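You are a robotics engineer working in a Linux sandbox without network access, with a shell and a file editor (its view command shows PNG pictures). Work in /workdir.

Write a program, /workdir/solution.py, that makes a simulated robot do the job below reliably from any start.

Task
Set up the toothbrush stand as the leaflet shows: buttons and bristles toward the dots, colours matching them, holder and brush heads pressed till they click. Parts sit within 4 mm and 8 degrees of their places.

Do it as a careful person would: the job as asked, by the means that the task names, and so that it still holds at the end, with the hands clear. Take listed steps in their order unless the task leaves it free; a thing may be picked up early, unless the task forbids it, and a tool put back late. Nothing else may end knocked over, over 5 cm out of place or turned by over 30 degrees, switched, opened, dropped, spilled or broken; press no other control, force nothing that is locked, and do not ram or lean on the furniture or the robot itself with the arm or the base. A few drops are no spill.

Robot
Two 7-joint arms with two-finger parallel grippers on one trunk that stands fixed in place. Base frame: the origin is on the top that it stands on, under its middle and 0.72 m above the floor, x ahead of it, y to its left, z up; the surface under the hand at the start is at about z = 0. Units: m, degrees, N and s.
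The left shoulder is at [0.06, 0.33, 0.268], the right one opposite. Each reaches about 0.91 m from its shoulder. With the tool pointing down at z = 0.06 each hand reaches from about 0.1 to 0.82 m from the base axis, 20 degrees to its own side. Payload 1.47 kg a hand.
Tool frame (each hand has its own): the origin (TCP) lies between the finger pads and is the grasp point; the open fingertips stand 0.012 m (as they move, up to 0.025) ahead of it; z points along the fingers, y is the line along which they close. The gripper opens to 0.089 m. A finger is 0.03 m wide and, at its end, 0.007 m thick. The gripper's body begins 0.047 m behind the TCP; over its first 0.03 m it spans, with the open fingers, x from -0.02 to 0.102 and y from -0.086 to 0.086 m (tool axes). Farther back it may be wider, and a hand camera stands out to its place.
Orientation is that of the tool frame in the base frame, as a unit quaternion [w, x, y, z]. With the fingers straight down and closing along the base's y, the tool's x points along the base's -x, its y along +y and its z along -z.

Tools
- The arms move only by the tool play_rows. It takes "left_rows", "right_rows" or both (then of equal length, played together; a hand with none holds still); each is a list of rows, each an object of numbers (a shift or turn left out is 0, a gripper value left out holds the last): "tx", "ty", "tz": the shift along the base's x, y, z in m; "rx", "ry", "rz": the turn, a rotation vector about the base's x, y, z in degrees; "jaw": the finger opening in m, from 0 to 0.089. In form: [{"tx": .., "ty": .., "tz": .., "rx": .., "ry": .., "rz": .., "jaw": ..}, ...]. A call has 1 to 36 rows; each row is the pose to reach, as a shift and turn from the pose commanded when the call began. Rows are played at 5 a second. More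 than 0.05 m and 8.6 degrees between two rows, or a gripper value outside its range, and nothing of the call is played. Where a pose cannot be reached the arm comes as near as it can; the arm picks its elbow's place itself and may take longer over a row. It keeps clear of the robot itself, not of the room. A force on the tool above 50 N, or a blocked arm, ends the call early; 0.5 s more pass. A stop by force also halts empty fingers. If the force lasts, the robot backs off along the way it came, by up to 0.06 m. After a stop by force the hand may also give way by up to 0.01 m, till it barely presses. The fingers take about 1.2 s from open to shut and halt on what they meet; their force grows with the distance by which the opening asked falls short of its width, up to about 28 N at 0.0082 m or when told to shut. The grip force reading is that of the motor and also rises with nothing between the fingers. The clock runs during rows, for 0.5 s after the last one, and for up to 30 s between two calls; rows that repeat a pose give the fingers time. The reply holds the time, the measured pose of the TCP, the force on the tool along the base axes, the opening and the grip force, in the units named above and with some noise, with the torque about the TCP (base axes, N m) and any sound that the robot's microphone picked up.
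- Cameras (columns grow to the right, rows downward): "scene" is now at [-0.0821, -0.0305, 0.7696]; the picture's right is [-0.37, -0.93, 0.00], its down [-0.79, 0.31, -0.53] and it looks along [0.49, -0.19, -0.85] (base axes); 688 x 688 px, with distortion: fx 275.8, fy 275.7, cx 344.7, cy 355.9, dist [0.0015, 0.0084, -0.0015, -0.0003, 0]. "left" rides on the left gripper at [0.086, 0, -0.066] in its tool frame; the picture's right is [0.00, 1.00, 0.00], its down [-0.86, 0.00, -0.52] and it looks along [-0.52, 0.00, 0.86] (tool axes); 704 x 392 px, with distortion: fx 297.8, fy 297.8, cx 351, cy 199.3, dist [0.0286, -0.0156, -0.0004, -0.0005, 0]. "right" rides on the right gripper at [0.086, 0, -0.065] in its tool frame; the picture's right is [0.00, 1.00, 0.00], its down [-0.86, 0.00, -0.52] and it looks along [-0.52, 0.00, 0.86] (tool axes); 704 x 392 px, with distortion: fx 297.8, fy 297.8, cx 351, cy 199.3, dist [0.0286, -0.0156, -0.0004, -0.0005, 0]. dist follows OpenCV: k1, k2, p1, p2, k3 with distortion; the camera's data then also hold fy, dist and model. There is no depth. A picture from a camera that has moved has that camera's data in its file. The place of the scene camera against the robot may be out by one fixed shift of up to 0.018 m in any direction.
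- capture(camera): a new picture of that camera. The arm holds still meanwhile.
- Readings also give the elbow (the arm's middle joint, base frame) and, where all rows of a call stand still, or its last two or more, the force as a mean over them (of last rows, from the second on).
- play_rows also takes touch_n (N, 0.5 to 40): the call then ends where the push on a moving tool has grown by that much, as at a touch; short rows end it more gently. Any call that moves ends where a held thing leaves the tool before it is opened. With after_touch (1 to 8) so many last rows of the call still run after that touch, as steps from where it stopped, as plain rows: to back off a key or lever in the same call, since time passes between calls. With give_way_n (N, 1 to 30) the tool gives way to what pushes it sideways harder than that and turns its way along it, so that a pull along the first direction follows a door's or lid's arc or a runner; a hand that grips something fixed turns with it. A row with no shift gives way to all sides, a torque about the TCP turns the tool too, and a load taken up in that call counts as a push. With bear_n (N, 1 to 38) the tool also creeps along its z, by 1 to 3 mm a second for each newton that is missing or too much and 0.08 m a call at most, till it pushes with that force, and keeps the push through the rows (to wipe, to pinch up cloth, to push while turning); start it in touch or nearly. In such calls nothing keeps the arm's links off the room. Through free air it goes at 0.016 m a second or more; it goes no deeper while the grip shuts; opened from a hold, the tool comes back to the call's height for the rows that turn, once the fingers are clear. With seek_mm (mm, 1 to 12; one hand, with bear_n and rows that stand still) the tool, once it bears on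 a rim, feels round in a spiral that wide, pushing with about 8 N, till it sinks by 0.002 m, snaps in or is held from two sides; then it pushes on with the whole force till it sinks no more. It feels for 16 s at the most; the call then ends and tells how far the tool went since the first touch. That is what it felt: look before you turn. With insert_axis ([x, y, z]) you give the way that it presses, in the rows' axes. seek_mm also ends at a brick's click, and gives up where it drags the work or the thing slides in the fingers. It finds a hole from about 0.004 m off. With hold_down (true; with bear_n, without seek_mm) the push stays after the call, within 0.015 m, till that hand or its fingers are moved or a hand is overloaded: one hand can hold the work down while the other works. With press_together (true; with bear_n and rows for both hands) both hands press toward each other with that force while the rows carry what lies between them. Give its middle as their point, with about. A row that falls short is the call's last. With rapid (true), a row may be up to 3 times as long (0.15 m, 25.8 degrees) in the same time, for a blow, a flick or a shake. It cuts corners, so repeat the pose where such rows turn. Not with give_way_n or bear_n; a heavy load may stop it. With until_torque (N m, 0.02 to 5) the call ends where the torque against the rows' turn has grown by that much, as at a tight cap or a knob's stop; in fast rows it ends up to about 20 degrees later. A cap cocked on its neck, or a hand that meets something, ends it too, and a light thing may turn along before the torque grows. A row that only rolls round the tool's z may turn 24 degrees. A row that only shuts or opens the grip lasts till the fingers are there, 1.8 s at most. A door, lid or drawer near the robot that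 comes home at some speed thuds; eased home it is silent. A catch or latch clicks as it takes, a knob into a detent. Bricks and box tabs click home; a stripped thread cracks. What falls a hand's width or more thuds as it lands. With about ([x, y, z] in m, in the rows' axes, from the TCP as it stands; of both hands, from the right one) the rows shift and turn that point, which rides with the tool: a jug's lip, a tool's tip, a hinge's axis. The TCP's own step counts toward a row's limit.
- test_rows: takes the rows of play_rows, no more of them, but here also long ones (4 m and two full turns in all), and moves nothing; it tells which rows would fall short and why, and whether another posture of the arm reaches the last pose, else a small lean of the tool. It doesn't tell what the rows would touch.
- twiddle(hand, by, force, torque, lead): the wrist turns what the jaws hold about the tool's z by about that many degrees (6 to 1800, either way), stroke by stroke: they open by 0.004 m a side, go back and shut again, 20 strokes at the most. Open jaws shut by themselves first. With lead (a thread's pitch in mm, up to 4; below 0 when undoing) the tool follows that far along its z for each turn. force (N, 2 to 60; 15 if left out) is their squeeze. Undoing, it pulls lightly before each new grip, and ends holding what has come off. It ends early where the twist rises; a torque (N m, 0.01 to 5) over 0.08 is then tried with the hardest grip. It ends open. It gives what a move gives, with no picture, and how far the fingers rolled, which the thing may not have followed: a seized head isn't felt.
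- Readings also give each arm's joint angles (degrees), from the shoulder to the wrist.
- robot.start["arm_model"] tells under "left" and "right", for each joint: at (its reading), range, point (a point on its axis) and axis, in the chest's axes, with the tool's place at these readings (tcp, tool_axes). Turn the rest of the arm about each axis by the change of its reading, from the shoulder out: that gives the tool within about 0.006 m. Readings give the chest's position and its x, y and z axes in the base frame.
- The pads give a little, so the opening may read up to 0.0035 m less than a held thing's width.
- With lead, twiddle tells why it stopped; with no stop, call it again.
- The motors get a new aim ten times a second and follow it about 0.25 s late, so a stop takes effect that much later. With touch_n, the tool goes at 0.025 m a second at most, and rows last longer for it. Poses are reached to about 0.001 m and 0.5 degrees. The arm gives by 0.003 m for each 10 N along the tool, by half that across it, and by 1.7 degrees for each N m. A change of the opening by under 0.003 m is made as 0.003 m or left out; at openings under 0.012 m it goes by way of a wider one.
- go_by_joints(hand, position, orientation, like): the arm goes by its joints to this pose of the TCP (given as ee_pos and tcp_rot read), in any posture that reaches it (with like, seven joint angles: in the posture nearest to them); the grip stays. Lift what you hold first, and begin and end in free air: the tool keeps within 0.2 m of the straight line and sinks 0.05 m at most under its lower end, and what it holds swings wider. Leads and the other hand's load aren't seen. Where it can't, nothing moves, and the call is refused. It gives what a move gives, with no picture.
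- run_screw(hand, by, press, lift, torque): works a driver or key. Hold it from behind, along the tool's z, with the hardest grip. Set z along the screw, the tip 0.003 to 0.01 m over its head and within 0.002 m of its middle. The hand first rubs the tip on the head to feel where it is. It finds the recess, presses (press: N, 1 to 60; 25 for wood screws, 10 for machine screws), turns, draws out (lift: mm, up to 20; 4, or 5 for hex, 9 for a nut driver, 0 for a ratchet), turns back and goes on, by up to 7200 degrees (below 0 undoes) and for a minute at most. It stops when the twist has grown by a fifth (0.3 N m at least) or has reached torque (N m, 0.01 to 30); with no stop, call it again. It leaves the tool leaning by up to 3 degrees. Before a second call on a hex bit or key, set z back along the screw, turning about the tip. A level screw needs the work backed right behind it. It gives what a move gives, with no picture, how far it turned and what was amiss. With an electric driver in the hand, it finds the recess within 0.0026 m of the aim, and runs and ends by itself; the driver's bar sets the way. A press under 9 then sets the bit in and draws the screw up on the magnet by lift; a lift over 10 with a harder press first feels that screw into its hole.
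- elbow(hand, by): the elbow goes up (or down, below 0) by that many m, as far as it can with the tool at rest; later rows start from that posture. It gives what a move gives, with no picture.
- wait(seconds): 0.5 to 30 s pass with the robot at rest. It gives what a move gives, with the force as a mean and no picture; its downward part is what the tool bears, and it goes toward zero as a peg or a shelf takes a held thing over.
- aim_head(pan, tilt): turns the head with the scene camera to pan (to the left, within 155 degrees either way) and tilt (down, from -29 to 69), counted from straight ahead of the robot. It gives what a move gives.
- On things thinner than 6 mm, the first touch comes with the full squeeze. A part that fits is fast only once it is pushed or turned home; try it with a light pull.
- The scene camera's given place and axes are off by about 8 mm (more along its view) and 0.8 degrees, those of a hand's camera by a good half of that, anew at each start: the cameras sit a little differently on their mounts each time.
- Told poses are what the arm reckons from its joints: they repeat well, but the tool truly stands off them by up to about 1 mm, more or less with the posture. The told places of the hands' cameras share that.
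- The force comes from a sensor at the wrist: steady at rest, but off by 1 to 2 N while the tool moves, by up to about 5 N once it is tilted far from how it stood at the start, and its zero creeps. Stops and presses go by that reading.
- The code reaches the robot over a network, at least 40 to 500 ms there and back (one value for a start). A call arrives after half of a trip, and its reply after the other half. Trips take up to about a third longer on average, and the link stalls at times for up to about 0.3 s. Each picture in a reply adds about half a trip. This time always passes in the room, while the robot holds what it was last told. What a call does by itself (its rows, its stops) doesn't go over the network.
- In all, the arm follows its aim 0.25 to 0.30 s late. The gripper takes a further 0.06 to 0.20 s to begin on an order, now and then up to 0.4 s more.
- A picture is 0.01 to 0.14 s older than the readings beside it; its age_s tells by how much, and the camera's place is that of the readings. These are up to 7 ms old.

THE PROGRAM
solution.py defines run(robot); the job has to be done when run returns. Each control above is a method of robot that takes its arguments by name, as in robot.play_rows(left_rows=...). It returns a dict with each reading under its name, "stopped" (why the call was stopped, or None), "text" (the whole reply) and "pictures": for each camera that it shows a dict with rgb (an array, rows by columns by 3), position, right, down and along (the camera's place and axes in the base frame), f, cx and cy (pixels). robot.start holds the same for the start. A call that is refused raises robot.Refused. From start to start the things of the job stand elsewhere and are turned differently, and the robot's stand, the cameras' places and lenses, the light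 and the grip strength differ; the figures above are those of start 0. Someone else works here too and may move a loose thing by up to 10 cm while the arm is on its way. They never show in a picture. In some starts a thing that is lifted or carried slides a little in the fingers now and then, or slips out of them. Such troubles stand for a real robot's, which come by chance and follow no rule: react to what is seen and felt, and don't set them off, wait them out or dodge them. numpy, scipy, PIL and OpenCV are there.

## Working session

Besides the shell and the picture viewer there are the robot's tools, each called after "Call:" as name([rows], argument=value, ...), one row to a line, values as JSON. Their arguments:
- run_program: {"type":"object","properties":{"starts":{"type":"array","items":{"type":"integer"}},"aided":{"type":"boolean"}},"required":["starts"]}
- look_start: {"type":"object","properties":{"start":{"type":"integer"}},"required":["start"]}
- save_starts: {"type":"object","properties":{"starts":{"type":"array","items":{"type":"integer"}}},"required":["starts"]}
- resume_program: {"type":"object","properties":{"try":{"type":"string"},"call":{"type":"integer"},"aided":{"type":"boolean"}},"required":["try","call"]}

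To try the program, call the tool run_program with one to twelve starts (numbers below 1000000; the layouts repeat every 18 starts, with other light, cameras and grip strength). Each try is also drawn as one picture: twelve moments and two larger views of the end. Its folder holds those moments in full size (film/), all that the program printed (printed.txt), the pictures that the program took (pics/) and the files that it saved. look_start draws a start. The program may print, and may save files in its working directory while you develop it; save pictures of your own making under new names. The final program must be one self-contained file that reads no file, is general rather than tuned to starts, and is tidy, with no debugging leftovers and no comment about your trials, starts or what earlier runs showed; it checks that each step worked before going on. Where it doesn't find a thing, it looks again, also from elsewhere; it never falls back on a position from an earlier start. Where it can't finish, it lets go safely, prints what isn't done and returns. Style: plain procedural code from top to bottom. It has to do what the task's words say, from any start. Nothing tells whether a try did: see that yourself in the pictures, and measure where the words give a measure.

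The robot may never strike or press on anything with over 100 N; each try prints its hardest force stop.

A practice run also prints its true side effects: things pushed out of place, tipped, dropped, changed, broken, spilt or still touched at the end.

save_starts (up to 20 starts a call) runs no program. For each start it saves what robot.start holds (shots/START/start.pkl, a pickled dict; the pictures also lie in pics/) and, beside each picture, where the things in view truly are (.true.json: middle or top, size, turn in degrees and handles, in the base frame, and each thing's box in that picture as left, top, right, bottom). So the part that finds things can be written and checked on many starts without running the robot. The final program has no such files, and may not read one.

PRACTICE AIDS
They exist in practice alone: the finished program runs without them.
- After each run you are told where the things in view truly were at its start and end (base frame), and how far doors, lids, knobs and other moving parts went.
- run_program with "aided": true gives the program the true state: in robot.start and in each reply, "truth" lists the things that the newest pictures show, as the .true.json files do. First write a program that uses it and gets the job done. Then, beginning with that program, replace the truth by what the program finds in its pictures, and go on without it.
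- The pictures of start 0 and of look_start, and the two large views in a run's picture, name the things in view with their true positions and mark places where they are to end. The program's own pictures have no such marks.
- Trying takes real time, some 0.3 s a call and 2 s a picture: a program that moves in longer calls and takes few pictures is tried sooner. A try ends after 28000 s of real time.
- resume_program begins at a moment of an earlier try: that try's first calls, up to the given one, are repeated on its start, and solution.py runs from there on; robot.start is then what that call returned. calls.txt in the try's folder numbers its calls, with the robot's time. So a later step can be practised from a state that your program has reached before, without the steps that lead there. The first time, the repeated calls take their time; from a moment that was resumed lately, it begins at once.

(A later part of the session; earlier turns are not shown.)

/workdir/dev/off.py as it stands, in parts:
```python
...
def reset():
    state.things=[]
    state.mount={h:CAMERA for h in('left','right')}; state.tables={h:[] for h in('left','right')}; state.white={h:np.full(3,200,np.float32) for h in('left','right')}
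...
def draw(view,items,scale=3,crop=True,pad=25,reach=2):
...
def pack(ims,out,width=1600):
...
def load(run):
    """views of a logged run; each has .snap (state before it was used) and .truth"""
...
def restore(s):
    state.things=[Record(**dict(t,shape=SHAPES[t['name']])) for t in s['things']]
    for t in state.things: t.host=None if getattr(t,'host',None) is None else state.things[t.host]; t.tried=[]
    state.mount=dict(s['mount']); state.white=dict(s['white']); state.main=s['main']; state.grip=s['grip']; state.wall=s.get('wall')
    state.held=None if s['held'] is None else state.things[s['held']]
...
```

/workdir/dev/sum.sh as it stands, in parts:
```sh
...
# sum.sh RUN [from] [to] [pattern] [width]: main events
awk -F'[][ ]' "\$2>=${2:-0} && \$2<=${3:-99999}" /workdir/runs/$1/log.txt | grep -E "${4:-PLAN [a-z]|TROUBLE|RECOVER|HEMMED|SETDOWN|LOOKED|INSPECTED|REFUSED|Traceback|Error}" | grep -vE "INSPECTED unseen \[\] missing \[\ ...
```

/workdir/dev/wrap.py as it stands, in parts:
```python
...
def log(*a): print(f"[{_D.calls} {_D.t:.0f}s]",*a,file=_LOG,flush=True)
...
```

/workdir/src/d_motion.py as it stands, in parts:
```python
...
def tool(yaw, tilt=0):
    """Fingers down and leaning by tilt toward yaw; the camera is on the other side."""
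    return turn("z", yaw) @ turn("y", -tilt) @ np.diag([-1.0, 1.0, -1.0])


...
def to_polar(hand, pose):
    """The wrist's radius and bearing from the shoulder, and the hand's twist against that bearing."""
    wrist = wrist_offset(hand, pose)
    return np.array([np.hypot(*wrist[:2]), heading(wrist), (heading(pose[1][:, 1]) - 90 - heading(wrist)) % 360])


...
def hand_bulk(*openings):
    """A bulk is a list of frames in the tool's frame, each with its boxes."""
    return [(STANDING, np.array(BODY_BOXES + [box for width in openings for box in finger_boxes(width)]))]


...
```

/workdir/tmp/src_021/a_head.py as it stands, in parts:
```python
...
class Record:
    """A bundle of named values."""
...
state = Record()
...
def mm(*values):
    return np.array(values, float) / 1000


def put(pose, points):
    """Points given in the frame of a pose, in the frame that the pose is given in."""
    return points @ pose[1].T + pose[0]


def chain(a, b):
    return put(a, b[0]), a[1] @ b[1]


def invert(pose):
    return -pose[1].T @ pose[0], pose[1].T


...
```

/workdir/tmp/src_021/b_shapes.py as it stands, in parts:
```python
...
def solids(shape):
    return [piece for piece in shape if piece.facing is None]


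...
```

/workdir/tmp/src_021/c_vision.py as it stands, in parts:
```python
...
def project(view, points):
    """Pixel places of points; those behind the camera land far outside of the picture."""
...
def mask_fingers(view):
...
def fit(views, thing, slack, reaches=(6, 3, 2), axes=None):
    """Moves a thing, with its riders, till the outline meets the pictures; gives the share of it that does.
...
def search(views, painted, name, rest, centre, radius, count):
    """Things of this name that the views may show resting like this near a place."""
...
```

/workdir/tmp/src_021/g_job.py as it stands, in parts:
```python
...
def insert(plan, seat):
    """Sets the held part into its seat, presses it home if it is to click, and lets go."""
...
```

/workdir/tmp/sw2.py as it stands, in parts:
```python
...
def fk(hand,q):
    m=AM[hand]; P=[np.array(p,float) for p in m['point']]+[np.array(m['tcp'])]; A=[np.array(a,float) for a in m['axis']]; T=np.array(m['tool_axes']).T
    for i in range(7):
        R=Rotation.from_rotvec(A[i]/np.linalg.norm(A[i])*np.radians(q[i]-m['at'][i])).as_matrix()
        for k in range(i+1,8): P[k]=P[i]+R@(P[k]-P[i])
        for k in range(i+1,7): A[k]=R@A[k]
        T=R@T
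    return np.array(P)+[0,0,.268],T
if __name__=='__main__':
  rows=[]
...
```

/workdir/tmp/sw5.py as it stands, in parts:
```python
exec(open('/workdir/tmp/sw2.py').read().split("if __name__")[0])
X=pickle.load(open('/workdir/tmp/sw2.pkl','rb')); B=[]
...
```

```bash
cd /workdir; cat dev/mos.py; cat tmp/crop.py; sed -n 128,266p src/c_vision.py
```

```text
"""mos.py run:id[:x0,y0,x1,y1] ... raw views side by side -> tmp/a.png"""
import sys; sys.path.insert(0,'/workdir/dev')
from off import *
ims=[]; cache={}; S=float(os.environ.get('S',1))
for a in sys.argv[1:]:
    run,k,*b=a.split(':'); run=run if '_' in run else os.environ.get('R','018')+'_start'+run
    if run not in cache: cache[run]=load(run)
    v=[v for v in cache[run] if v.id==int(k)][0]; b=[int(x) for x in (b[0] if b else os.environ.get('B','120,0,590,392')).split(',')]
    im=np.ascontiguousarray(cv2.resize(v.rgb[b[1]:b[3],b[0]:b[2],::-1],None,fx=S,fy=S,interpolation=cv2.INTER_CUBIC)[::-1,::-1]); cv2.putText(im,a,(5,20),0,.6,(0,255,255),2); ims.append(im)
pack(ims,'/workdir/tmp/a.png',int(os.environ.get('W',1420)))
"""crop.py run name call.. : crops round a thing (pose taken from the state after the last call) -> tmp/a.png"""
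import sys; sys.path.insert(0,'dev')
from off import *
ims=[]; cache={}
for a in sys.argv[1:]:
    run,name,ks=a.split(':'); name=name.replace('_',' '); run=os.environ.get('R','019')+'_start'+run
    if run not in cache: cache[run]=load(run)
    V=cache[run]; ks=[int(k) for k in ks.split(',')]; nxt=[v for v in V if v.id>ks[-1]][0]; restore(nxt.snap)
    t=(loose(name) or named(name))[-1]
    for k in ks:
        v=[v for v in V if v.id==k][0]; P=project(v,put(t.pose,corners(t))); c=P.mean(0).astype(int); r=int(max(np.ptp(P,axis=0).max()*.8,22))
        im=cv2.getRectSubPix(v.rgb,(2*r,2*r),(float(c[0]),float(c[1])))[:,:,::-1]; im=np.ascontiguousarray(cv2.resize(im,(230,230),interpolation=cv2.INTER_CUBIC))
        e=(project(v,put(t.pose,np.array([[0,0,0],[0,0,.008]])))-c+r)*115/r; cv2.circle(im,tuple(e[0].astype(int)),2,(0,255,255),-1)
        cv2.putText(im,f'{run[-2:]}:{k}',(3,14),0,.5,(0,255,255),1); ims.append(im)
pack(ims,'tmp/a.png',1400)
def in_sight(view, thing, points):
    """Which of these points on a thing neither the fingers nor other things hide."""
    eye, shown = camera_pose(view)[0], sample(view.free, project(view, points)[None])[0] > 0
    for other in in_the_way(view, thing):
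        for piece in solids(other.shape):
            shown &= ~behind(piece, put(invert(other.pose), eye), put(invert(other.pose), points))
    return shown


def outlines(view, thing, others):
    """For each piece of a thing: the points of its outline that the camera sees, with their outward directions."""
    eye = camera_pose(view)[0]
    for piece in thing.shape:
        sight = put(invert(thing.pose), eye) - piece.points[0]
        if not piece.colours or piece.facing is not None and sight @ piece.facing < 0.2 * np.linalg.norm(sight):
            continue
        points = put(thing.pose, piece.points)
        places = project(view, points).astype(np.float32)
        order = cv2.convexHull(places, returnPoints=False)[:, 0]
        sides = np.roll(places[order], -1, 0) - places[order]
        lengths = np.linalg.norm(sides, axis=1) + 1e-6
        ends = np.cumsum(lengths)
        count = int(np.clip(ends[-1] / 2.5, 8, 110))
        at = (np.arange(count) + 0.5) * ends[-1] / count
        side = np.searchsorted(ends, at)
        back = ((ends[side] - at) / lengths[side])[:, None]
        rim = back * points[order[side]] + (1 - back) * points[order[(side + 1) % len(order)]]
        spots = project(view, rim)
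        shown = sample(view.free, spots[None])[0] > 0
        for other in [thing] + others:
            frame = invert(other.pose)
            for cover in solids(other.shape):
                if shown.any() and not (cover is piece and other is thing):
                    shown[shown] = ~behind(cover, put(frame, eye), put(frame, rim[shown]))
        if shown.any():
            yield piece, rim[shown], spots[shown], (sides[:, ::-1] * [1, -1] / lengths[:, None])[side[shown]]


def find_edges(view, piece, spots, normals, reach):
    """How far (pixels) along each normal the piece's edge lies in the picture, and how clear that edge is."""
    steps = np.arange(-reach - 8, reach + 3.01, 0.5)
    line = spots[:, None] + steps[:, None] * normals[:, None]
    beside = 0.8 * normals[:, None, ::-1] * [1, -1]
    profile = sum(sample(view.rgb, line + k * beside).astype(np.float32) for k in (-1, 0, 1)) / 3

    def at(values, pixels=0):
        return values[:, 16 + int(2 * pixels):len(steps) - 6 + int(2 * pixels)]

    change = (at(profile, 0.5) - at(profile, -0.5)) * (200 / state.white[view.hand])
    slope, trust = np.linalg.norm(change, axis=-1), 0.6
    if piece.colours == "hollow":
        slope, trust = np.maximum(change.sum(-1), 0) / 3 ** 0.5, 1 - likeness(view, at(profile, 1), "black")
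    elif piece.colours != "any":
        like = likeness(view, profile, piece.colours)
        inside = np.max([(at(like, -2) + at(like, -3)) / 2, 0.7 * at(like, -5), 0.5 * at(like, -8)], 0)
        trust = inside * (1 - 0.4 * (at(like, 2) + at(like, 3)))
    offsets = at(steps[None])[0]
    peak = np.zeros_like(slope, bool)
    peak[:, 1:-1] = (slope[:, 1:-1] >= slope[:, :-2]) & (slope[:, 1:-1] > slope[:, 2:])
    clear = np.minimum(slope / 12, 3) ** 0.7 * trust * peak * (slope > 3) * (sample(view.free, at(line)) > 0)
    best = np.clip(np.argmax(clear * np.exp(-0.5 * (offsets / reach) ** 2), 1), 1, len(offsets) - 2)
    rows = np.arange(len(spots))
    before, top, after = (slope[rows, best + k] for k in (-1, 0, 1))
    fine = np.clip((before - after) / (2 * (before - 2 * top + after) - 1e-6), -0.5, 0.5)
    return offsets[best] + 0.5 * fine, np.clip(clear[rows, best] / 0.5 - 0.2, 0, 1)


def measure(view, thing, others, reach):
    """Outline points, how their pixels move outward per metre, the misses (pixels) and their weights."""
    found = [(rim, spots, normals, *find_edges(view, piece, spots, normals, reach))
             for piece, rim, spots, normals in outlines(view, thing, others)]
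    if not found:
        return np.zeros((0, 3)), np.zeros((0, 3)), np.zeros(0), np.zeros(0)
    rim, spots, normals, miss, weight = map(np.concatenate, zip(*found))
    moved = project(view, rim[:, None] + 1e-4 * LEVEL) - spots[:, None]
    return rim, np.einsum("nij,nj->ni", moved, normals) / 1e-4, miss, weight


def lever(pose, points, rates):
    """How the outline's pixels move with a shift and a turn of the pose in its own axes."""
    return np.hstack([rates @ pose[1], np.cross(points - pose[0], rates) @ pose[1]])


def robust_step(rates, miss, weight, slack, pull, scale):
    """Least squares that discounts stray edges; each unknown is drawn toward pull, to within its slack."""
    step = np.zeros(len(slack))
    for loose in (4, 2, 1, 1, 1):
        share = weight / (1 + ((miss - rates @ step) / (scale * loose)) ** 2) ** 2
        step = np.linalg.solve(rates.T * share @ rates + np.diag(slack ** -2.0), rates.T * share @ miss + pull / slack ** 2)
    return step


def riders(thing):
    """The parts that have been set on a thing, and those on them."""
    return [found for part in state.things if part.host is thing for found in [part] + riders(part)]


def place(thing, pose):
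    """Gives a thing a new pose; what has been set on it goes along."""
    change = chain(pose, invert(thing.pose))
    for member in [thing] + riders(thing):
        position, axes = chain(change, member.pose)
        member.pose = position, Rotation.from_matrix(axes).as_matrix()


def fit(views, thing, slack, reaches=(6, 3, 2), axes=None):
    """Moves a thing, with its riders, till the outline meets the pictures; gives the share of it that does.

    slack: by how much it may give, as a shift (mm) and a turn (degrees) along the axes (its own, if none).
    """
    slack = np.r_[mm(*slack[:3]), np.radians(slack[3:])] + 1e-7
    sights = [(view, member, in_the_way(view, member)) for view in views for member in [thing] + riders(thing)]
    gone, support = np.zeros(6), 0.0
    for reach in reaches:
        found = [measure(*sight, reach) for sight in sights]
        if sum(len(rim) for rim, *_ in found) < 8:
            return 0.0
        points, rates, miss, weight = map(np.concatenate, zip(*found))
        frame = thing.pose if axes is None else (thing.pose[0], axes)
        rates = lever(frame, points, rates)
        step = robust_step(rates, miss, weight, slack, -gone, reach / 2.5)
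        place(thing, chain(nudged(frame, step), chain(invert(frame), thing.pose)))
        gone = gone + step
        support = float(np.mean(weight * (np.abs(miss - rates @ step) < 1)))
    return support


def refit(views, thing, slack, least, shifts=()):
    """Brings a thing's pose up to date, if the pictures show at least this share of its outline near there."""
    before, trials = thing.pose, []
    for shift, reaches in [(0, (3, 2, 2))] + [(shift, (9, 5, 3, 2)) for shift in shifts]:
        place(thing, shifted(before, shift))
        trials.append((fit(views, thing, slack, reaches, LEVEL) - 0.03 * len(reaches[3:]), thing.pose))
        if trials[-1][0] > 0.85:
            break
    support, pose = max(trials, key=lambda trial: trial[0])
    place(thing, pose if support > least else before)
    return support > least
```

```bash
cd /workdir; cat > tmp/g1.py <<'E'
"""grip views: picture with the grip before (red) and after (green)"""
import sys; sys.path.insert(0,'dev')
from off import *
ims=[]; cache={}
for a in sys.argv[1:]:
    run,k=a.split(':'); run=os.environ.get('R','021')+'_start'+run
    if run not in cache: cache[run]=load(run)
    V=cache[run]; i=[v.id for v in V].index(int(k)); v=V[i]; restore(v.snap); g0=state.grip; g1=V[i+1].snap['grip']; part=state.held
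    S=2; im=cv2.resize(v.rgb[:,:,::-1],None,fx=S,fy=S,interpolation=cv2.INTER_CUBIC); raw=im.copy(); al=[]
    for g,c in ((g0,(0,0,255)),(g1,(0,255,0))):
        for pc in solids(part.shape):
            p=project(v,put(chain(v.tool,g),pc.points))*S; al.append(p); cv2.polylines(im,[cv2.convexHull(p.astype(np.int32))],True,c,1)
    p=np.vstack(al); lo=np.maximum(p.min(0)-50,0).astype(int); hi=(p.max(0)+50).astype(int)
    ims+=[np.ascontiguousarray(x[lo[1]:hi[1],lo[0]:hi[0]][::-1,::-1]) for x in (raw,im)]
pack(ims,'tmp/a.png',1400)
E
python tmp/g1.py 75:292 75:298 61:722 61:727; f(){ awk -F'[][ ]' "\$2>=$2 && \$2<=$3" runs/$1/log.txt | sed "s/  */ /g; s/\[ /[/g; s/the commanded pose is now the measured one//" | cut -c1-${4:-150}; }; f 021_start75 286 292; f 021_start61 712 722
```

```text
[286 418s] l n9 [-88.8 -127. 116. ] F [0.2, 0.2, 0.6] jaw 36.7/0.1 [82 12 13 127 46 49 -120] 
[287 418s] look left
[287 418s] fit timer s0.85 d[0.4 0.5 0.3] r[0. 0. 0.] at [-92.8 -126.8 0. ] y-16.6 t0.0
[288 420s] l n3 [-88.7 -127.1 116. ] F [0.3, 0.3, 0.5] jaw 36.7/0.1 
[289 422s] l n10 {'touch_n': 5} [-89.8 -126.7 79.4] F [0.3, 0.2, 0.7] jaw 36.7/0.0 
[290 424s] l n2 [-89.7 -126.7 79.5] F [0.4, 0.2, 0.9] jaw 22.7/22.0 
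[291 426s] l n8 [-89.8 -126.4 109.2] F [0.4, 0.3, 0.3] jaw 22.7/21.9 [82 13 14 127 47 48 -121] 
[292 426s] look left
[292 426s] GRIP timer d[-5.1 0.3 -5.2] r[0.1 -6.1 0.1] s1.00
[292 426s] INSERT timer
[713 1310s] PLAN yellow cover 20 left w16 cost0.2 pick[67 4 3 153 0] place[28 -13 21 148 -1]
[713 1310s] TAKE yellow cover [729.3 380.4 0. ] y67.4 t0.0
[715 1317s] l n13 [717.5 380.1 264.7] F [1.1, 0.6, 0.2] jaw 30.8/0.0 [-3 42 -3 50 2 87 -27] 
[716 1319s] l n8 [728.6 380.1 63. ] F [1.3, 0.3, 0.0] jaw 30.8/0.0 [-3 50 -2 70 2 59 -27] 
[717 1319s] look left
[717 1319s] fit yellow cover s0.72 d[-0.2 0.8 -0. ] r[0. -0. -0.1] at [728.8 379.7 0. ] y67.5 t0.0
[717 1319s] fit yellow cover s0.91 d[-2.6 0.8 -0.1] r[0. -0. -0.4] at [726.6 380.7 0.1] y67.7 t0.0
[718 1321s] l n3 [726. 380.2 63. ] F [1.2, 0.2, 0.1] jaw 30.8/0.1 
[719 1324s] l n9 {'touch_n': 5} [725.5 379.9 32.7] F [1.2, 0.6, -0.3] jaw 30.8/0.0 
[720 1326s] l n2 [725.6 379.9 32.8] F [1.1, 0.5, 0.1] jaw 16.4/23.1 
[721 1328s] l n8 [725.5 380.2 62.8] F [0.9, 0.3, 0.0] jaw 16.4/22.7 [-3 49 -2 72 2 59 -27] 
[722 1328s] look left
[722 1328s] GRIP yellow cover d[-10.3 0.1 14.4] r[0. -1.5 -0. ] s0.74
[722 1328s] INSERT yellow cover
```

View /workdir/tmp/a.png

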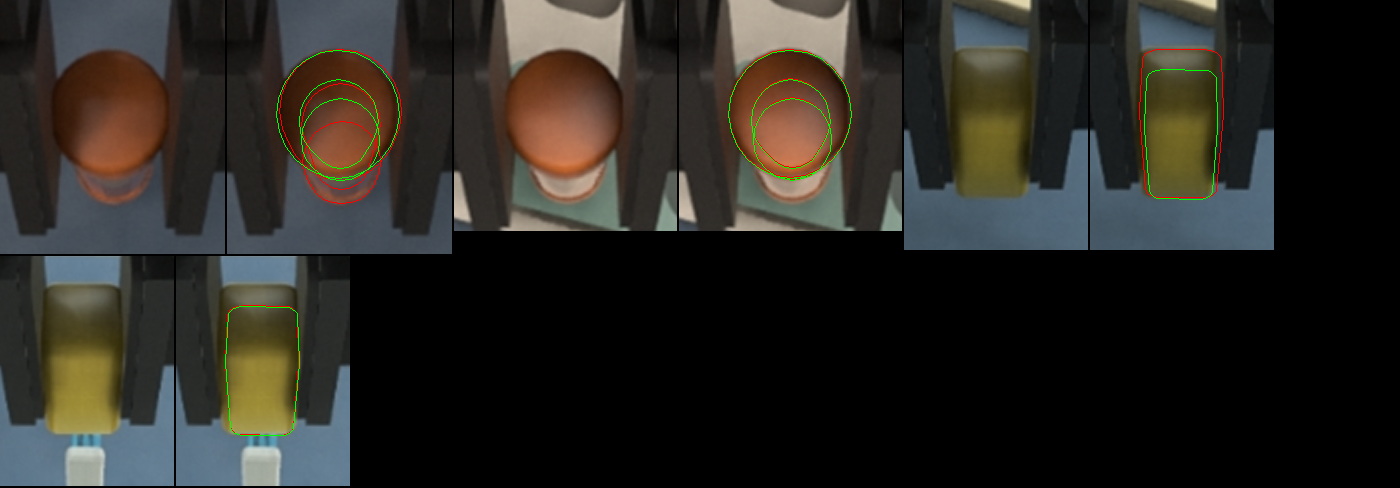

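```bash
cd /workdir; cat > tmp/g2.py <<'E'
import re,glob,numpy as np
n=0
for f in sorted(glob.glob('runs/01[789]_*/log.txt')+glob.glob('runs/02*_*/log.txt')):
    L=open(f).read().split('\n'); plan=''; k=0
    for i,l in enumerate(L):
        if ' PLAN ' in l and 'cost' in l: plan=l; k=0
        m=re.match(r'\[(\d+) \d+s\]\s+GRIP (.*?) d\[(.*?)\] r\[(.*?)\] s(\S+)',l)
        if not m: continue
        n+=1; k+=1; d=np.array(m[3].split(),float); r=np.array(m[4].split(),float)
        if np.linalg.norm(d)>2.2 or np.linalg.norm(r)>2:
            nxt=next((x for x in L[i:i+60] if 'LOWER' in x or 'TROUBLE' in x),''); mm=re.search(r'LOWER (\d+)N left (\S+)',nxt)
            t=re.search(r'pick\[(.*?)\]',plan)[1].split()[-1]
            print(f"{f[5:8]}:{f[14:-8]}:{m[1]} {m[2]} #{k} {'R' if 'rough' in plan else '-'} t{t} d{d} r{r[1]} s{m[5]} ->",f'{mm[1]}N {mm[2]}' if mm else nxt[nxt.find(':')+1:][:25])
print(n)
E
python tmp/g2.py | sed 's/  */ /g; s/\[ /[/'
```

```text
017:10:760 blue cover #2 - t-24 d[0.1 -0.1 -6.4] r-0.0 s0.38 -> 5N 5.8
017:10:819 blue cover #10 - t-24 d[0. 0.2 6.8] r0.0 s0.51 -> 3N 20.1
017:3:266 tube #2 - t24 d[0.1 -0.1 4.8] r-0.4 s0.77 -> 5N -0.0
017:5:228 blue cover #2 R t24 d[0.7 -0.1 2.3] r12.4 s1.00 -> 3N 19.9
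017:7:866 handle #1 - t-54 d[0.1 0.8 -7.7] r-0.0 s0.62 -> 3N 52.7
017:7:1755 handle #1 - t-6 d[-1.2 0.1 4.7] r3.0 s0.86 -> 3N 19.7
017:7:2121 handle #2 - t6 d[-0.2 0.2 6.6] r-4.6 s0.90 -> 3N 19.6
017:8:150 holder #2 - t0 d[0.5 -0. 9.8] r0.5 s0.98 -> the holder has slid too 
017:8:381 handle #1 - t0 d[0.1 0.7 25.8] r-0.0 s0.73 -> 5N -0.3
017:8:387 handle #2 - t0 d[0.3 0. 3.9] r0.1 s0.72 -> 5N -0.3
017:8:415 handle #2 - t0 d[-0. 0.1 2.9] r-0.0 s0.77 -> 5N -0.8
017:8:585 head #2 - t0 d[-0.5 0.2 3.5] r-0.1 s0.59 -> 5N 7.0
018:11:278 handle #2 - t0 d[-0.1 -0.1 2.2] r-0.1 s0.75 -> 5N -0.3
018:11:330 handle #2 - t0 d[0.4 -0.2 3.8] r-0.0 s0.68 -> 5N -0.0
018:12:361 blue cover #1 R t24 d[2.4 0. -3.9] r10.8 s0.77 -> 3N 22.4
018:13:684 head #2 - t-12 d[2.8 0.1 -0.4] r-0.1 s0.74 -> 5N 12.2
018:16:394 handle #2 - t-12 d[-0.1 -0.1 4.4] r-0.3 s0.71 -> 5N -2.3
018:7:356 handle #1 - t0 d[-0.1 0.3 12.3] r0.0 s0.85 -> 5N -0.1
018:7:364 handle #2 - t0 d[0.1 0.1 3.6] r0.2 s0.80 -> 5N -0.1
019:18:904 purple cover #1 - t30 d[-2.9 -0.1 9.9] r10.3 s0.85 -> 3N 13.2
019:19:488 handle #2 - t12 d[-0.1 0.1 4.4] r-0.1 s0.64 -> 5N -0.6
019:21:727 head #2 - t0 d[1.5 0.3 27. ] r-1.4 s0.78 -> 3N 23.4
019:29:274 handle #2 - t0 d[0.4 0.1 29.4] r0.0 s0.95 -> 3N 20.6
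019:30:269 blue cover #1 R t24 d[-5. -0. 12.3] r7.7 s0.67 -> 3N 13.9
019:35:356 handle #1 - t0 d[-0.2 0.1 3.1] r0.0 s0.97 -> 5N -0.8
019:35:392 handle #2 - t0 d[-0.1 0.1 24.3] r0.1 s0.73 -> 3N 25.0
020:24:720 head #2 - t0 d[-0.5 0.1 3.1] r-0.1 s0.61 -> 5N 5.4
020:28:449 tube #2 - t0 d[0.1 -0.3 7. ] r0.4 s0.68 -> 5N -0.1
020:28:487 timer #2 - t6 d[0.9 0.2 3. ] r-2.4 s0.79 -> 3N 22.1
020:28:708 handle #2 - t0 d[-0.1 0.1 3.5] r-0.1 s0.68 -> 5N -0.7
020:33:660 purple ring #2 - t12 d[-0.3 0. -5.1] r0.1 s0.75 -> 5N 3.7
020:37:440 handle #2 - t0 d[0.1 -0.1 4.1] r-0.0 s0.79 -> 5N 0.1
020:37:856 head #1 - t0 d[0.9 0.3 27.6] r-0.8 s0.78 -> the head has slid too fa
020:37:935 head #2 - t0 d[1.3 0.3 1.9] r0.5 s0.64 -> 5N 7.4
020:38:748 head #2 - t0 d[1.3 -0.1 27.7] r-1.5 s0.77 -> 3N 22.4
020:40:119 holder #2 - t12 d[-0.7 0.1 4.4] r-3.7 s0.90 -> 5N 9.9
020:40:275 handle #2 - t12 d[-0.2 0.1 2.5] r0.1 s0.72 -> 5N 1.0
020:40:533 head #2 - t0 d[-0.5 0.1 2.2] r-0.1 s0.70 -> 5N 5.0
020:40:577 head #1 - t0 d[-2.8 0.2 3.7] r1.5 s0.79 -> 5N 2.7
020:41:119 blue cover #2 R t30 d[-3.2 0. 8.1] r9.2 s0.93 -> 3N 18.9
020:41:656 head #2 - t0 d[-0.6 0.1 2.4] r-0.1 s0.57 -> 5N 9.7
020:43:406 handle #2 - t0 d[-0.1 -0. 29.8] r-0.0 s0.93 -> 3N 19.9
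020:44:248 tube #1 - t0 d[0.3 0.2 -2.8] r-0.3 s0.65 -> 5N 1.1
020:44:253 tube #2 - t0 d[-0.2 -0.3 3.9] r-0.1 s0.64 -> 5N 1.1
020:44:525 blue ring #2 - t6 d[0.3 -0.1 -2.6] r0.0 s0.51 -> 3N 22.3
020:44:1060 yellow cover #1 - t0 d[2.6 -0.2 -2.4] r1.3 s0.86 -> 5N 1.5
020:48:165 blue cover #1 R t24 d[1.3 -0. -1.8] r11.5 s0.89 -> 3N 30.2
020:48:486 handle #2 - t12 d[-0.3 -0.1 3.2] r-0.2 s0.81 -> 5N -0.9
020:48:831 head #2 - t0 d[0.2 -0.1 29.2] r-0.0 s0.81 -> 3N 20.5
020:48:1050 blue cover #2 - t-60 d[0.7 0. 2. ] r7.6 s0.90 -> 3N 19.9
020:48:1146 blue cover #1 - t30 d[-2.9 -0. 9.5] r10.5 s0.79 -> 3N 22.2
020:48:1151 blue cover #2 - t30 d[3.7 -0.1 -10.8] r-10.3 s1.00 -> 3N 22.2
021:51:595 head #2 - t0 d[-0. 0.1 1.3] r-3.9 s0.73 -> 5N 9.3
021:54:183 holder #2 - t12 d[-0.9 -0. 2.2] r-2.4 s0.94 -> 5N 9.8
021:56:463 handle #2 - t0 d[0.5 -0. 4.4] r0.1 s0.83 -> 5N -0.4
021:57:333 tube #2 - t24 d[2. -0. 5.2] r-0.1 s0.74 -> 5N -0.2
021:59:120 blue cover #1 R t30 d[-2.5 -0.1 3.4] r1.3 s1.00 -> 3N 16.4
021:59:129 blue cover #2 R t30 d[-3.8 0.1 4.5] r-0.4 s0.96 -> 3N 16.4
021:59:407 handle #2 - t12 d[0.2 -0. 2.3] r0.0 s0.67 -> 5N -0.0
021:61:722 yellow cover #1 - t0 d[-10.3 0.1 14.4] r-1.5 s0.74 -> 5N 9.0
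021:64:479 handle #2 - t0 d[0.3 0. 6.8] r0.0 s0.75 -> 5N 0.1
021:64:890 blue cover #2 - t-24 d[-6.5 0.1 0.5] r-9.9 s0.71 -> 5N 20.6
021:64:896 blue cover #3 - t-24 d[10.7 -0.1 -5.6] r5.6 s0.89 -> 5N 5.5
021:64:907 blue cover #4 - t-24 d[-10.4 0. 6.4] r-3.2 s0.56 -> 5N 19.7
021:64:927 blue cover #6 - t-24 d[9.9 -0.1 -5.9] r3.8 s0.96 -> 5N 27.9
021:64:941 blue cover #8 - t-24 d[-2.8 0. 7.7] r-0.7 s0.18 -> 5N -3.4
021:64:1035 red cover #2 - t30 d[-3. 0.1 6.5] r4.5 s0.95 -> 3N 14.3
021:66:142 blue cover #1 R t24 d[7.3 -0. -6.1] r5.9 s0.58 -> 3N 19.4
021:66:150 blue cover #2 R t24 d[-4.2 -0. 8.9] r11.2 s0.68 -> 3N 19.4
021:75:292 timer #1 - t-36 d[-5.1 0.3 -5.2] r-6.1 s1.00 -> 5N 28.7
2325
```

```bash
cd /workdir; cat > tmp/g3.py <<'E'
"""collect all grip views (first grip of the carry as reference) into one pickle"""
import sys,re; sys.path.insert(0,'dev')
from off import *
out=[]
for d in sorted(glob.glob('runs/01[789]_*')+glob.glob('runs/02*_*')):
    run=d[5:]; L=open(d+'/log.txt').read().split('\n'); ids={}; plan=''; k=0
    for i,l in enumerate(L):
        if ' PLAN ' in l and 'cost' in l: plan=l; k=0
        m=re.match(r'\[(\d+) \d+s\]\s+GRIP (.*?) d\[(.*?)\] r\[(.*?)\] s(\S+)',l)
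        if m:
            k+=1; nxt=next((x for x in L[i:i+60] if 'LOWER' in x or 'TROUBLE' in x),''); mm=re.search(r'LOWER (\d+)N left (\S+)',nxt)
            ids[int(m[1])]=(k,'rough' in plan,np.array(m[3].split(),float),np.array(m[4].split(),float),(int(mm[1]),float(mm[2])) if mm else None)
    V=load(run); g0=None
    for i,v in enumerate(V):
        if v.id in ids and v.snap['held'] is not None:
            k,rough,dd,rr,low=ids[v.id]
            if k==1: g0=v.snap['grip']
            if k>2: continue
            x=dict(v.__dict__); x['truth']=None; x['free']=None; x['rgb']=None; x['snap']=dict(v.snap,bare=None)
            out.append(dict(run=run,id=v.id,k=k,rough=rough,d=dd,r=rr,low=low,g0=g0,v=x,name=v.snap['things'][v.snap['held']]['name']))
pickle.dump(out,open('tmp/grips.pkl','wb')); print(len(out))
E
python tmp/g3.py; cat > tmp/g4.py <<'E'
import sys; sys.path.insert(0,'dev')
from off import *
G=pickle.load(open('tmp/grips.pkl','rb')); reset()
def get(g):
    v=Record(**g['v']); restore(v.snap); v.rgb=cv2.imread(v.file)[:,:,::-1].copy(); mask_fingers(v); state.held.pose=chain(v.tool,state.grip); return v,state.held
def find(a):
    r,s,k=a.split(':'); return [g for g in G if g['run']==f'{r}_start{s}' and g['id']==int(k)][0]
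if __name__=='__main__':
    ims=[]
    for a in sys.argv[1:]:
        g=find(a); v,p=get(g); p.pose=chain(v.tool,g['g0']); s=fit([v],p,(.3,.3,.3,.1,.15,.1),(3,2,2),v.tool[1])
        v.rgb=v.rgb; im=draw(v,[p],scale=3,pad=14); im=np.clip(im*1.0,0,255).astype(np.uint8); cv2.putText(im,f'{a} {s:.2f}',(2,12),0,.42,(0,255,255),1); ims.append(im)
    pack(ims,'tmp/a.png',1500)
E
python tmp/g4.py 017:10:760 017:5:228 018:12:361 019:18:904 019:30:269 020:41:119 020:44:1060 020:48:165 020:48:1050 020:48:1146 021:59:120 021:61:722 021:64:890 021:64:1035 021:66:142 020:33:660 020:44:525 020:40:577
```

```text
2205
```

View /workdir/tmp/a.png

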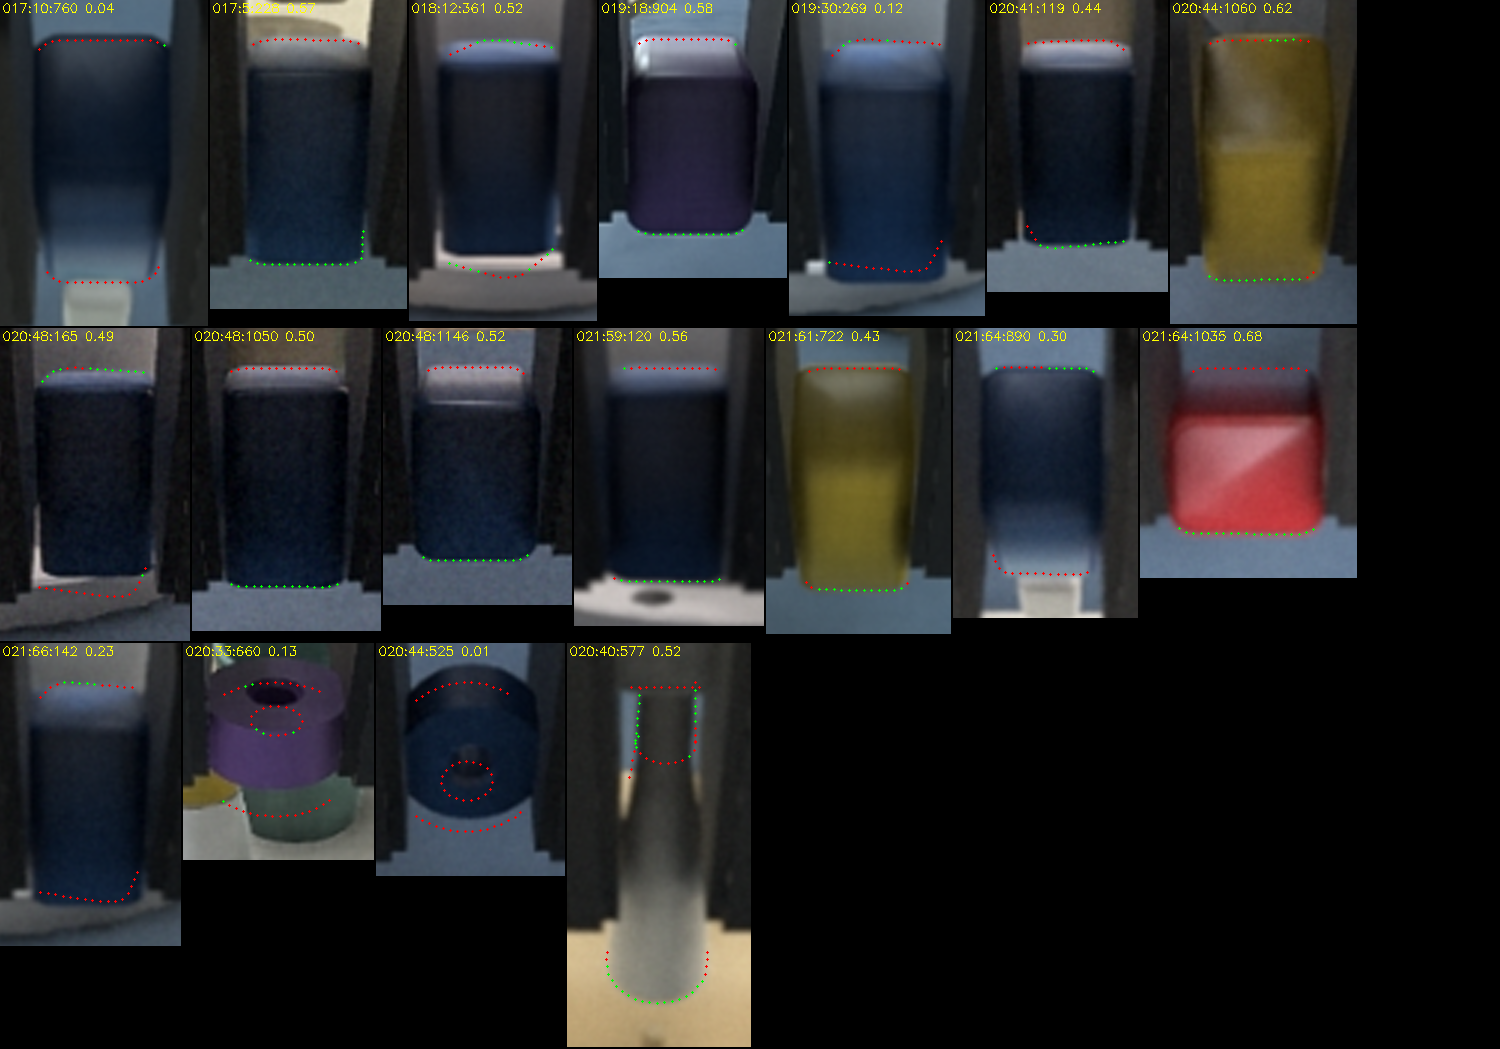

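```bash
cd /workdir; cat > tmp/g5.py <<'E'
import sys; sys.path.insert(0,'tmp')
from g4 import *
ims=[]
for a in sys.argv[1:]:
    g=find(a); v,p=get(g); p0=p.pose; s=fit([v],p,(.3,.3,.3,.1,.15,.1),(3,2,2),v.tool[1])
    i1=draw(v,[p],scale=2,pad=10); cv2.putText(i1,f'{a[4:]} {s:.2f}',(2,12),0,.4,(0,255,255),1)
    p.pose=(p0[0]+v.tool[1]@g['d']/1000,Rotation.from_rotvec(v.tool[1]@g['r'],degrees=True).as_matrix()@p0[1]); s=fit([v],p,(0,)*6,(2,))
    i2=draw(v,[p],scale=2,pad=10); cv2.putText(i2,f'{s:.2f}',(2,12),0,.4,(0,255,255),1); ims+=[i1,i2]
pack(ims,'tmp/a.png',1500)
E
python tmp/g5.py 017:7:1755 017:7:2121 018:13:684 020:28:487 020:40:119 020:40:577 021:51:595 021:54:183 021:57:333 021:75:292 021:56:463 020:40:533
```

```text
(no output)
```

View /workdir/tmp/a.png

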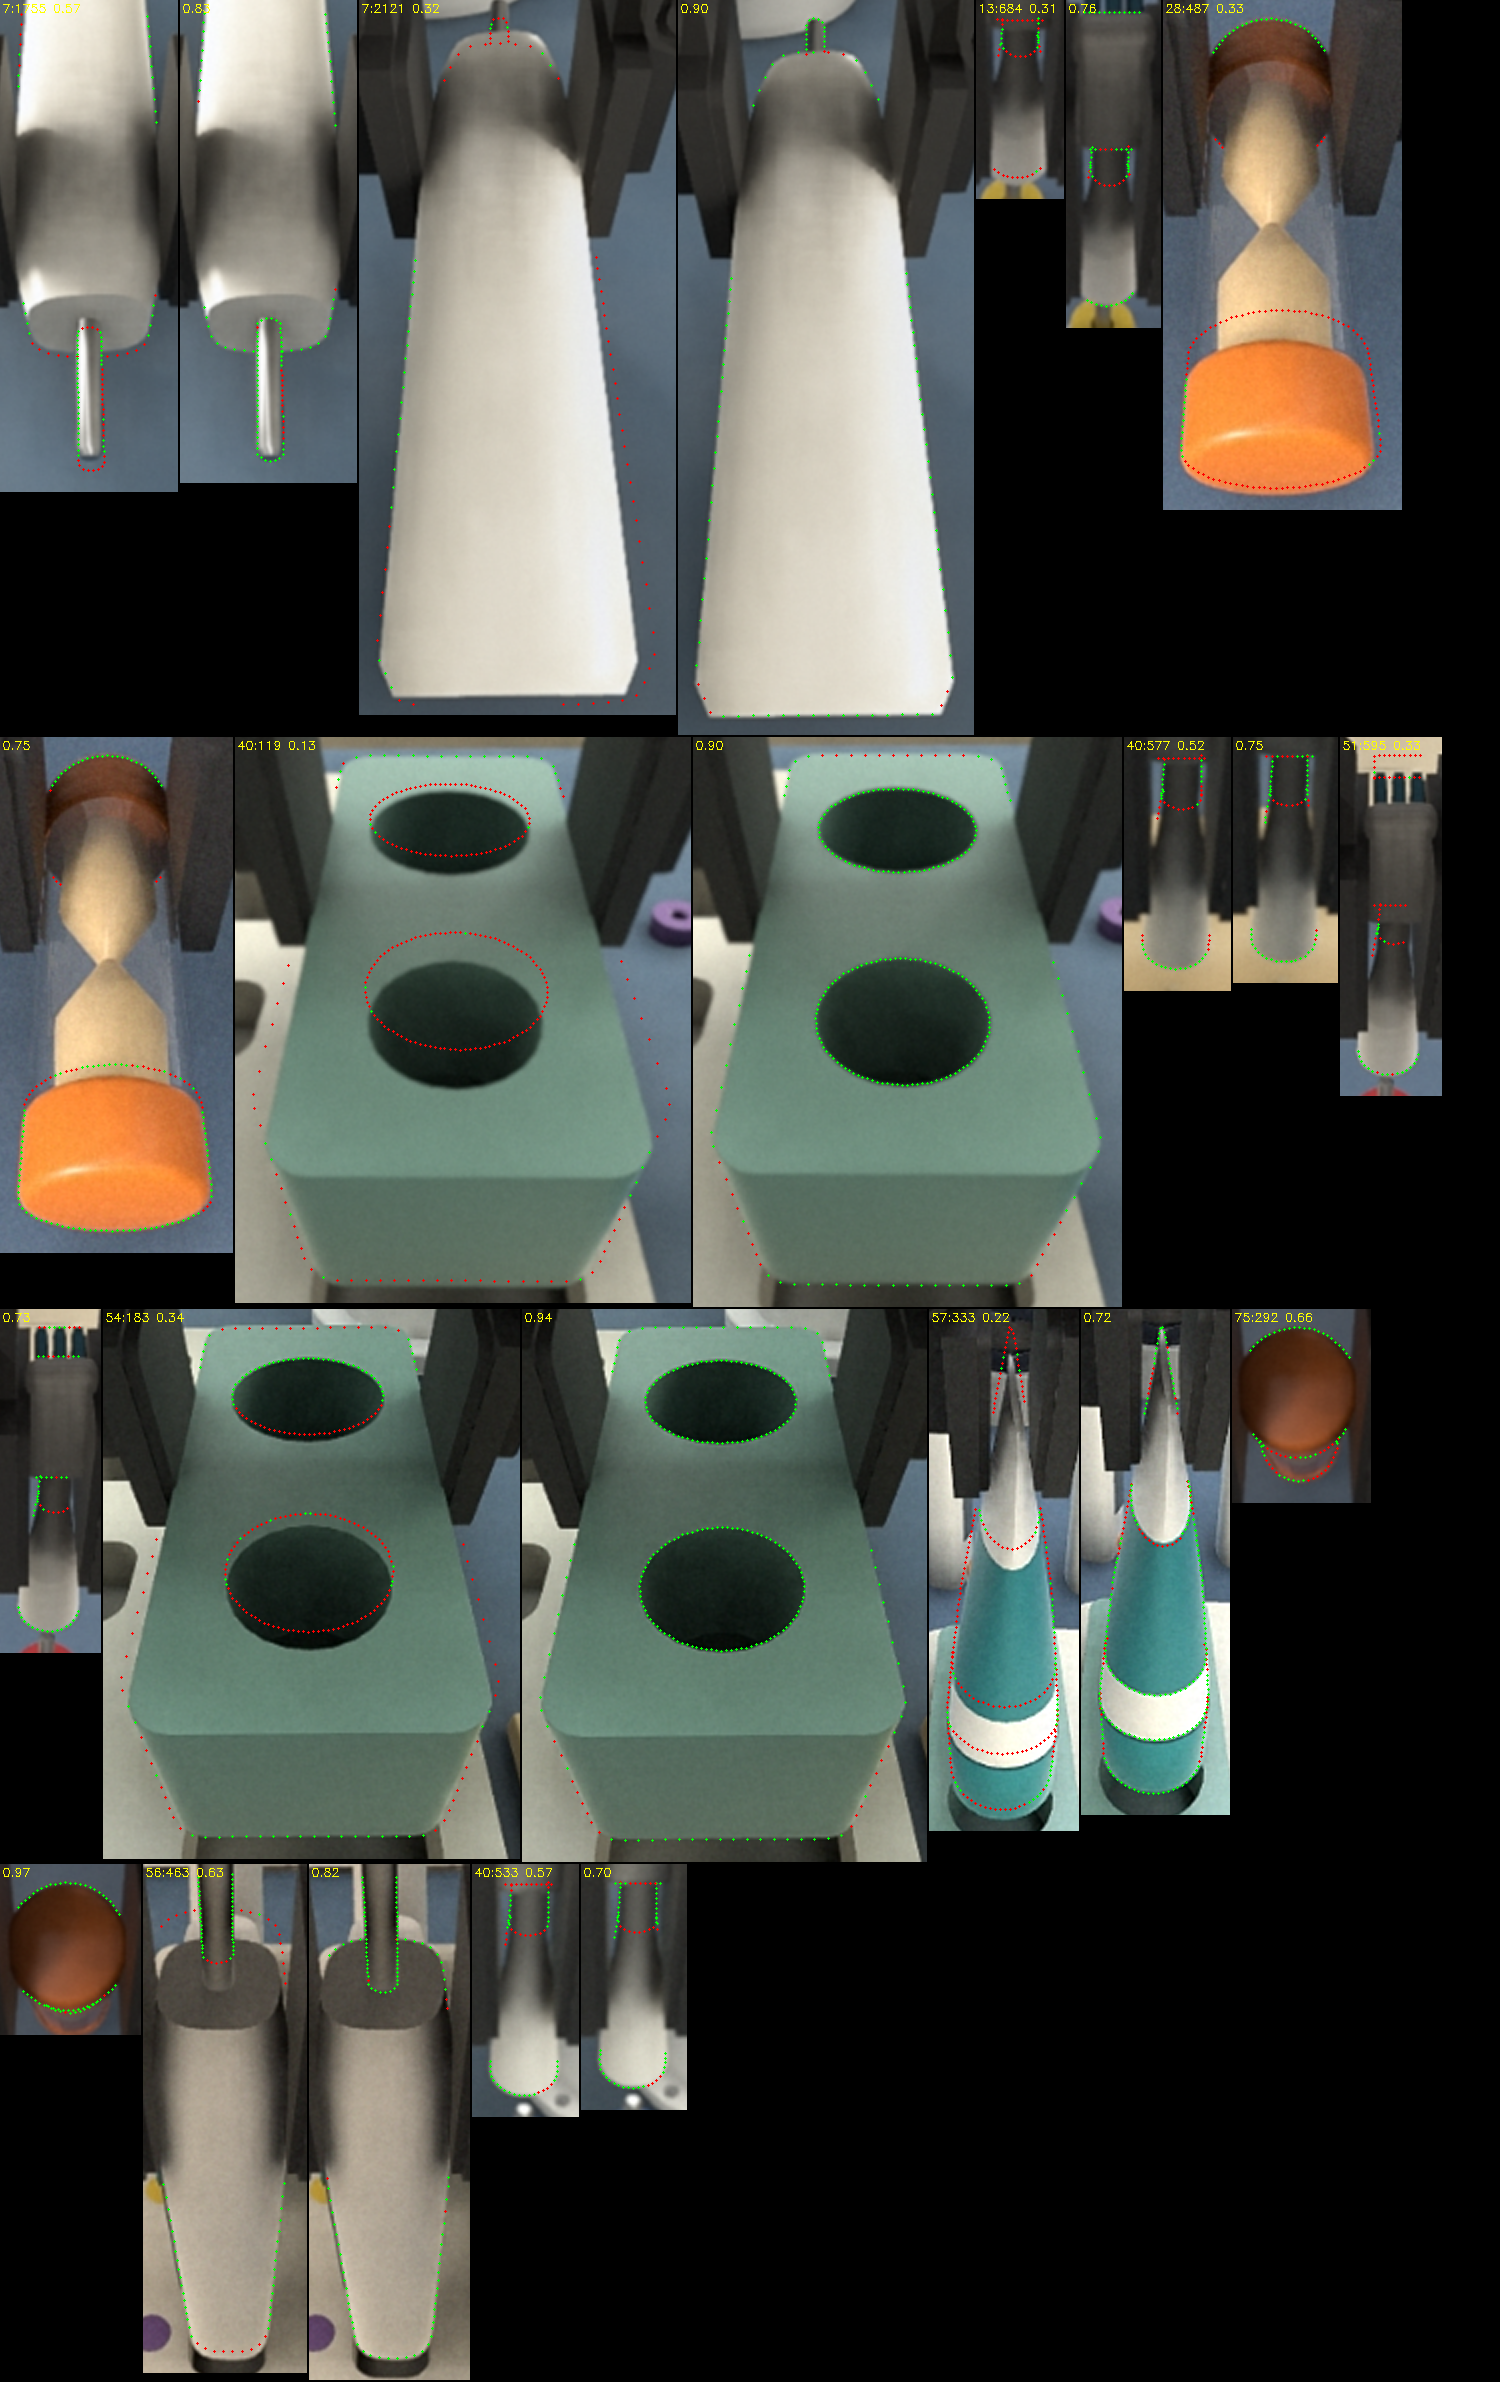

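```bash
cd /workdir; cat > tmp/sw6.py <<'E'
exec(open('/workdir/tmp/sw2.py').read().split("if __name__")[0])
P,T=fk('left',[72,2,13,118,0,60,-80]); pose=(mm(103.6,-140.6,206.5),T); print(P[7],to_polar('left',pose))
Q,_=fk('right',[-39,8,-6,75,1,97,0]); print(Q[:5])
for j in (.037,.051):
  for z in np.arange(.15,.6,.05):
    pts=np.array([[.06,-.33,z]]); b=hand_bulk(j); loc=put(invert(pose),pts)[:,None]; boxes=b[0][1]
    g=np.linalg.norm(np.maximum(np.maximum(boxes[:,0]-loc,loc-boxes[:,1]),0),axis=-1)[0]; print(round(z,2),round(g.min()*1000),int(g.argmin()),end=' | ')
  print()
E
python tmp/sw6.py; python - <<'E'
from PIL import Image
import glob
print(sorted(glob.glob('/workdir/runs/021_start75/film/*'))[:14])
E
```

```text
[ 0.1009 -0.1422  0.2085] [  0.4724 -84.4687  99.483 ]
[[ 0.06   -0.33    0.268 ]
 [ 0.06   -0.33    0.268 ]
 [ 0.0917 -0.3557  0.5581]
 [ 0.1284 -0.3925  0.5509]
 [ 0.3635 -0.6247  0.6698]]
0.15 157 12 | 0.2 138 12 | 0.25 131 1 | 0.3 126 1 | 0.35 119 4 | 0.4 116 4 | 0.45 116 4 | 0.5 116 4 | 0.55 119 4 | 
0.15 153 12 | 0.2 132 12 | 0.25 128 12 | 0.3 126 1 | 0.35 119 4 | 0.4 116 4 | 0.45 116 4 | 0.5 116 4 | 0.55 119 4 | 
['/workdir/runs/021_start75/film/00_0s.png', '/workdir/runs/021_start75/film/01_46s.png', '/workdir/runs/021_start75/film/02_81s.png', '/workdir/runs/021_start75/film/03_129s.png', '/workdir/runs/021_start75/film/04_243s.png', '/workdir/runs/021_start75/film/05_337s.png', '/workdir/runs/021_start75/film/06_524s.png', '/workdir/runs/021_start75/film/07_681s.png', '/workdir/runs/021_start75/film/08_841s.png', '/workdir/runs/021_start75/film/09_1039s.png', '/workdir/runs/021_start75/film/10_1216s.png', '/workdir/runs/021_start75/film/11_1479s.png']
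```

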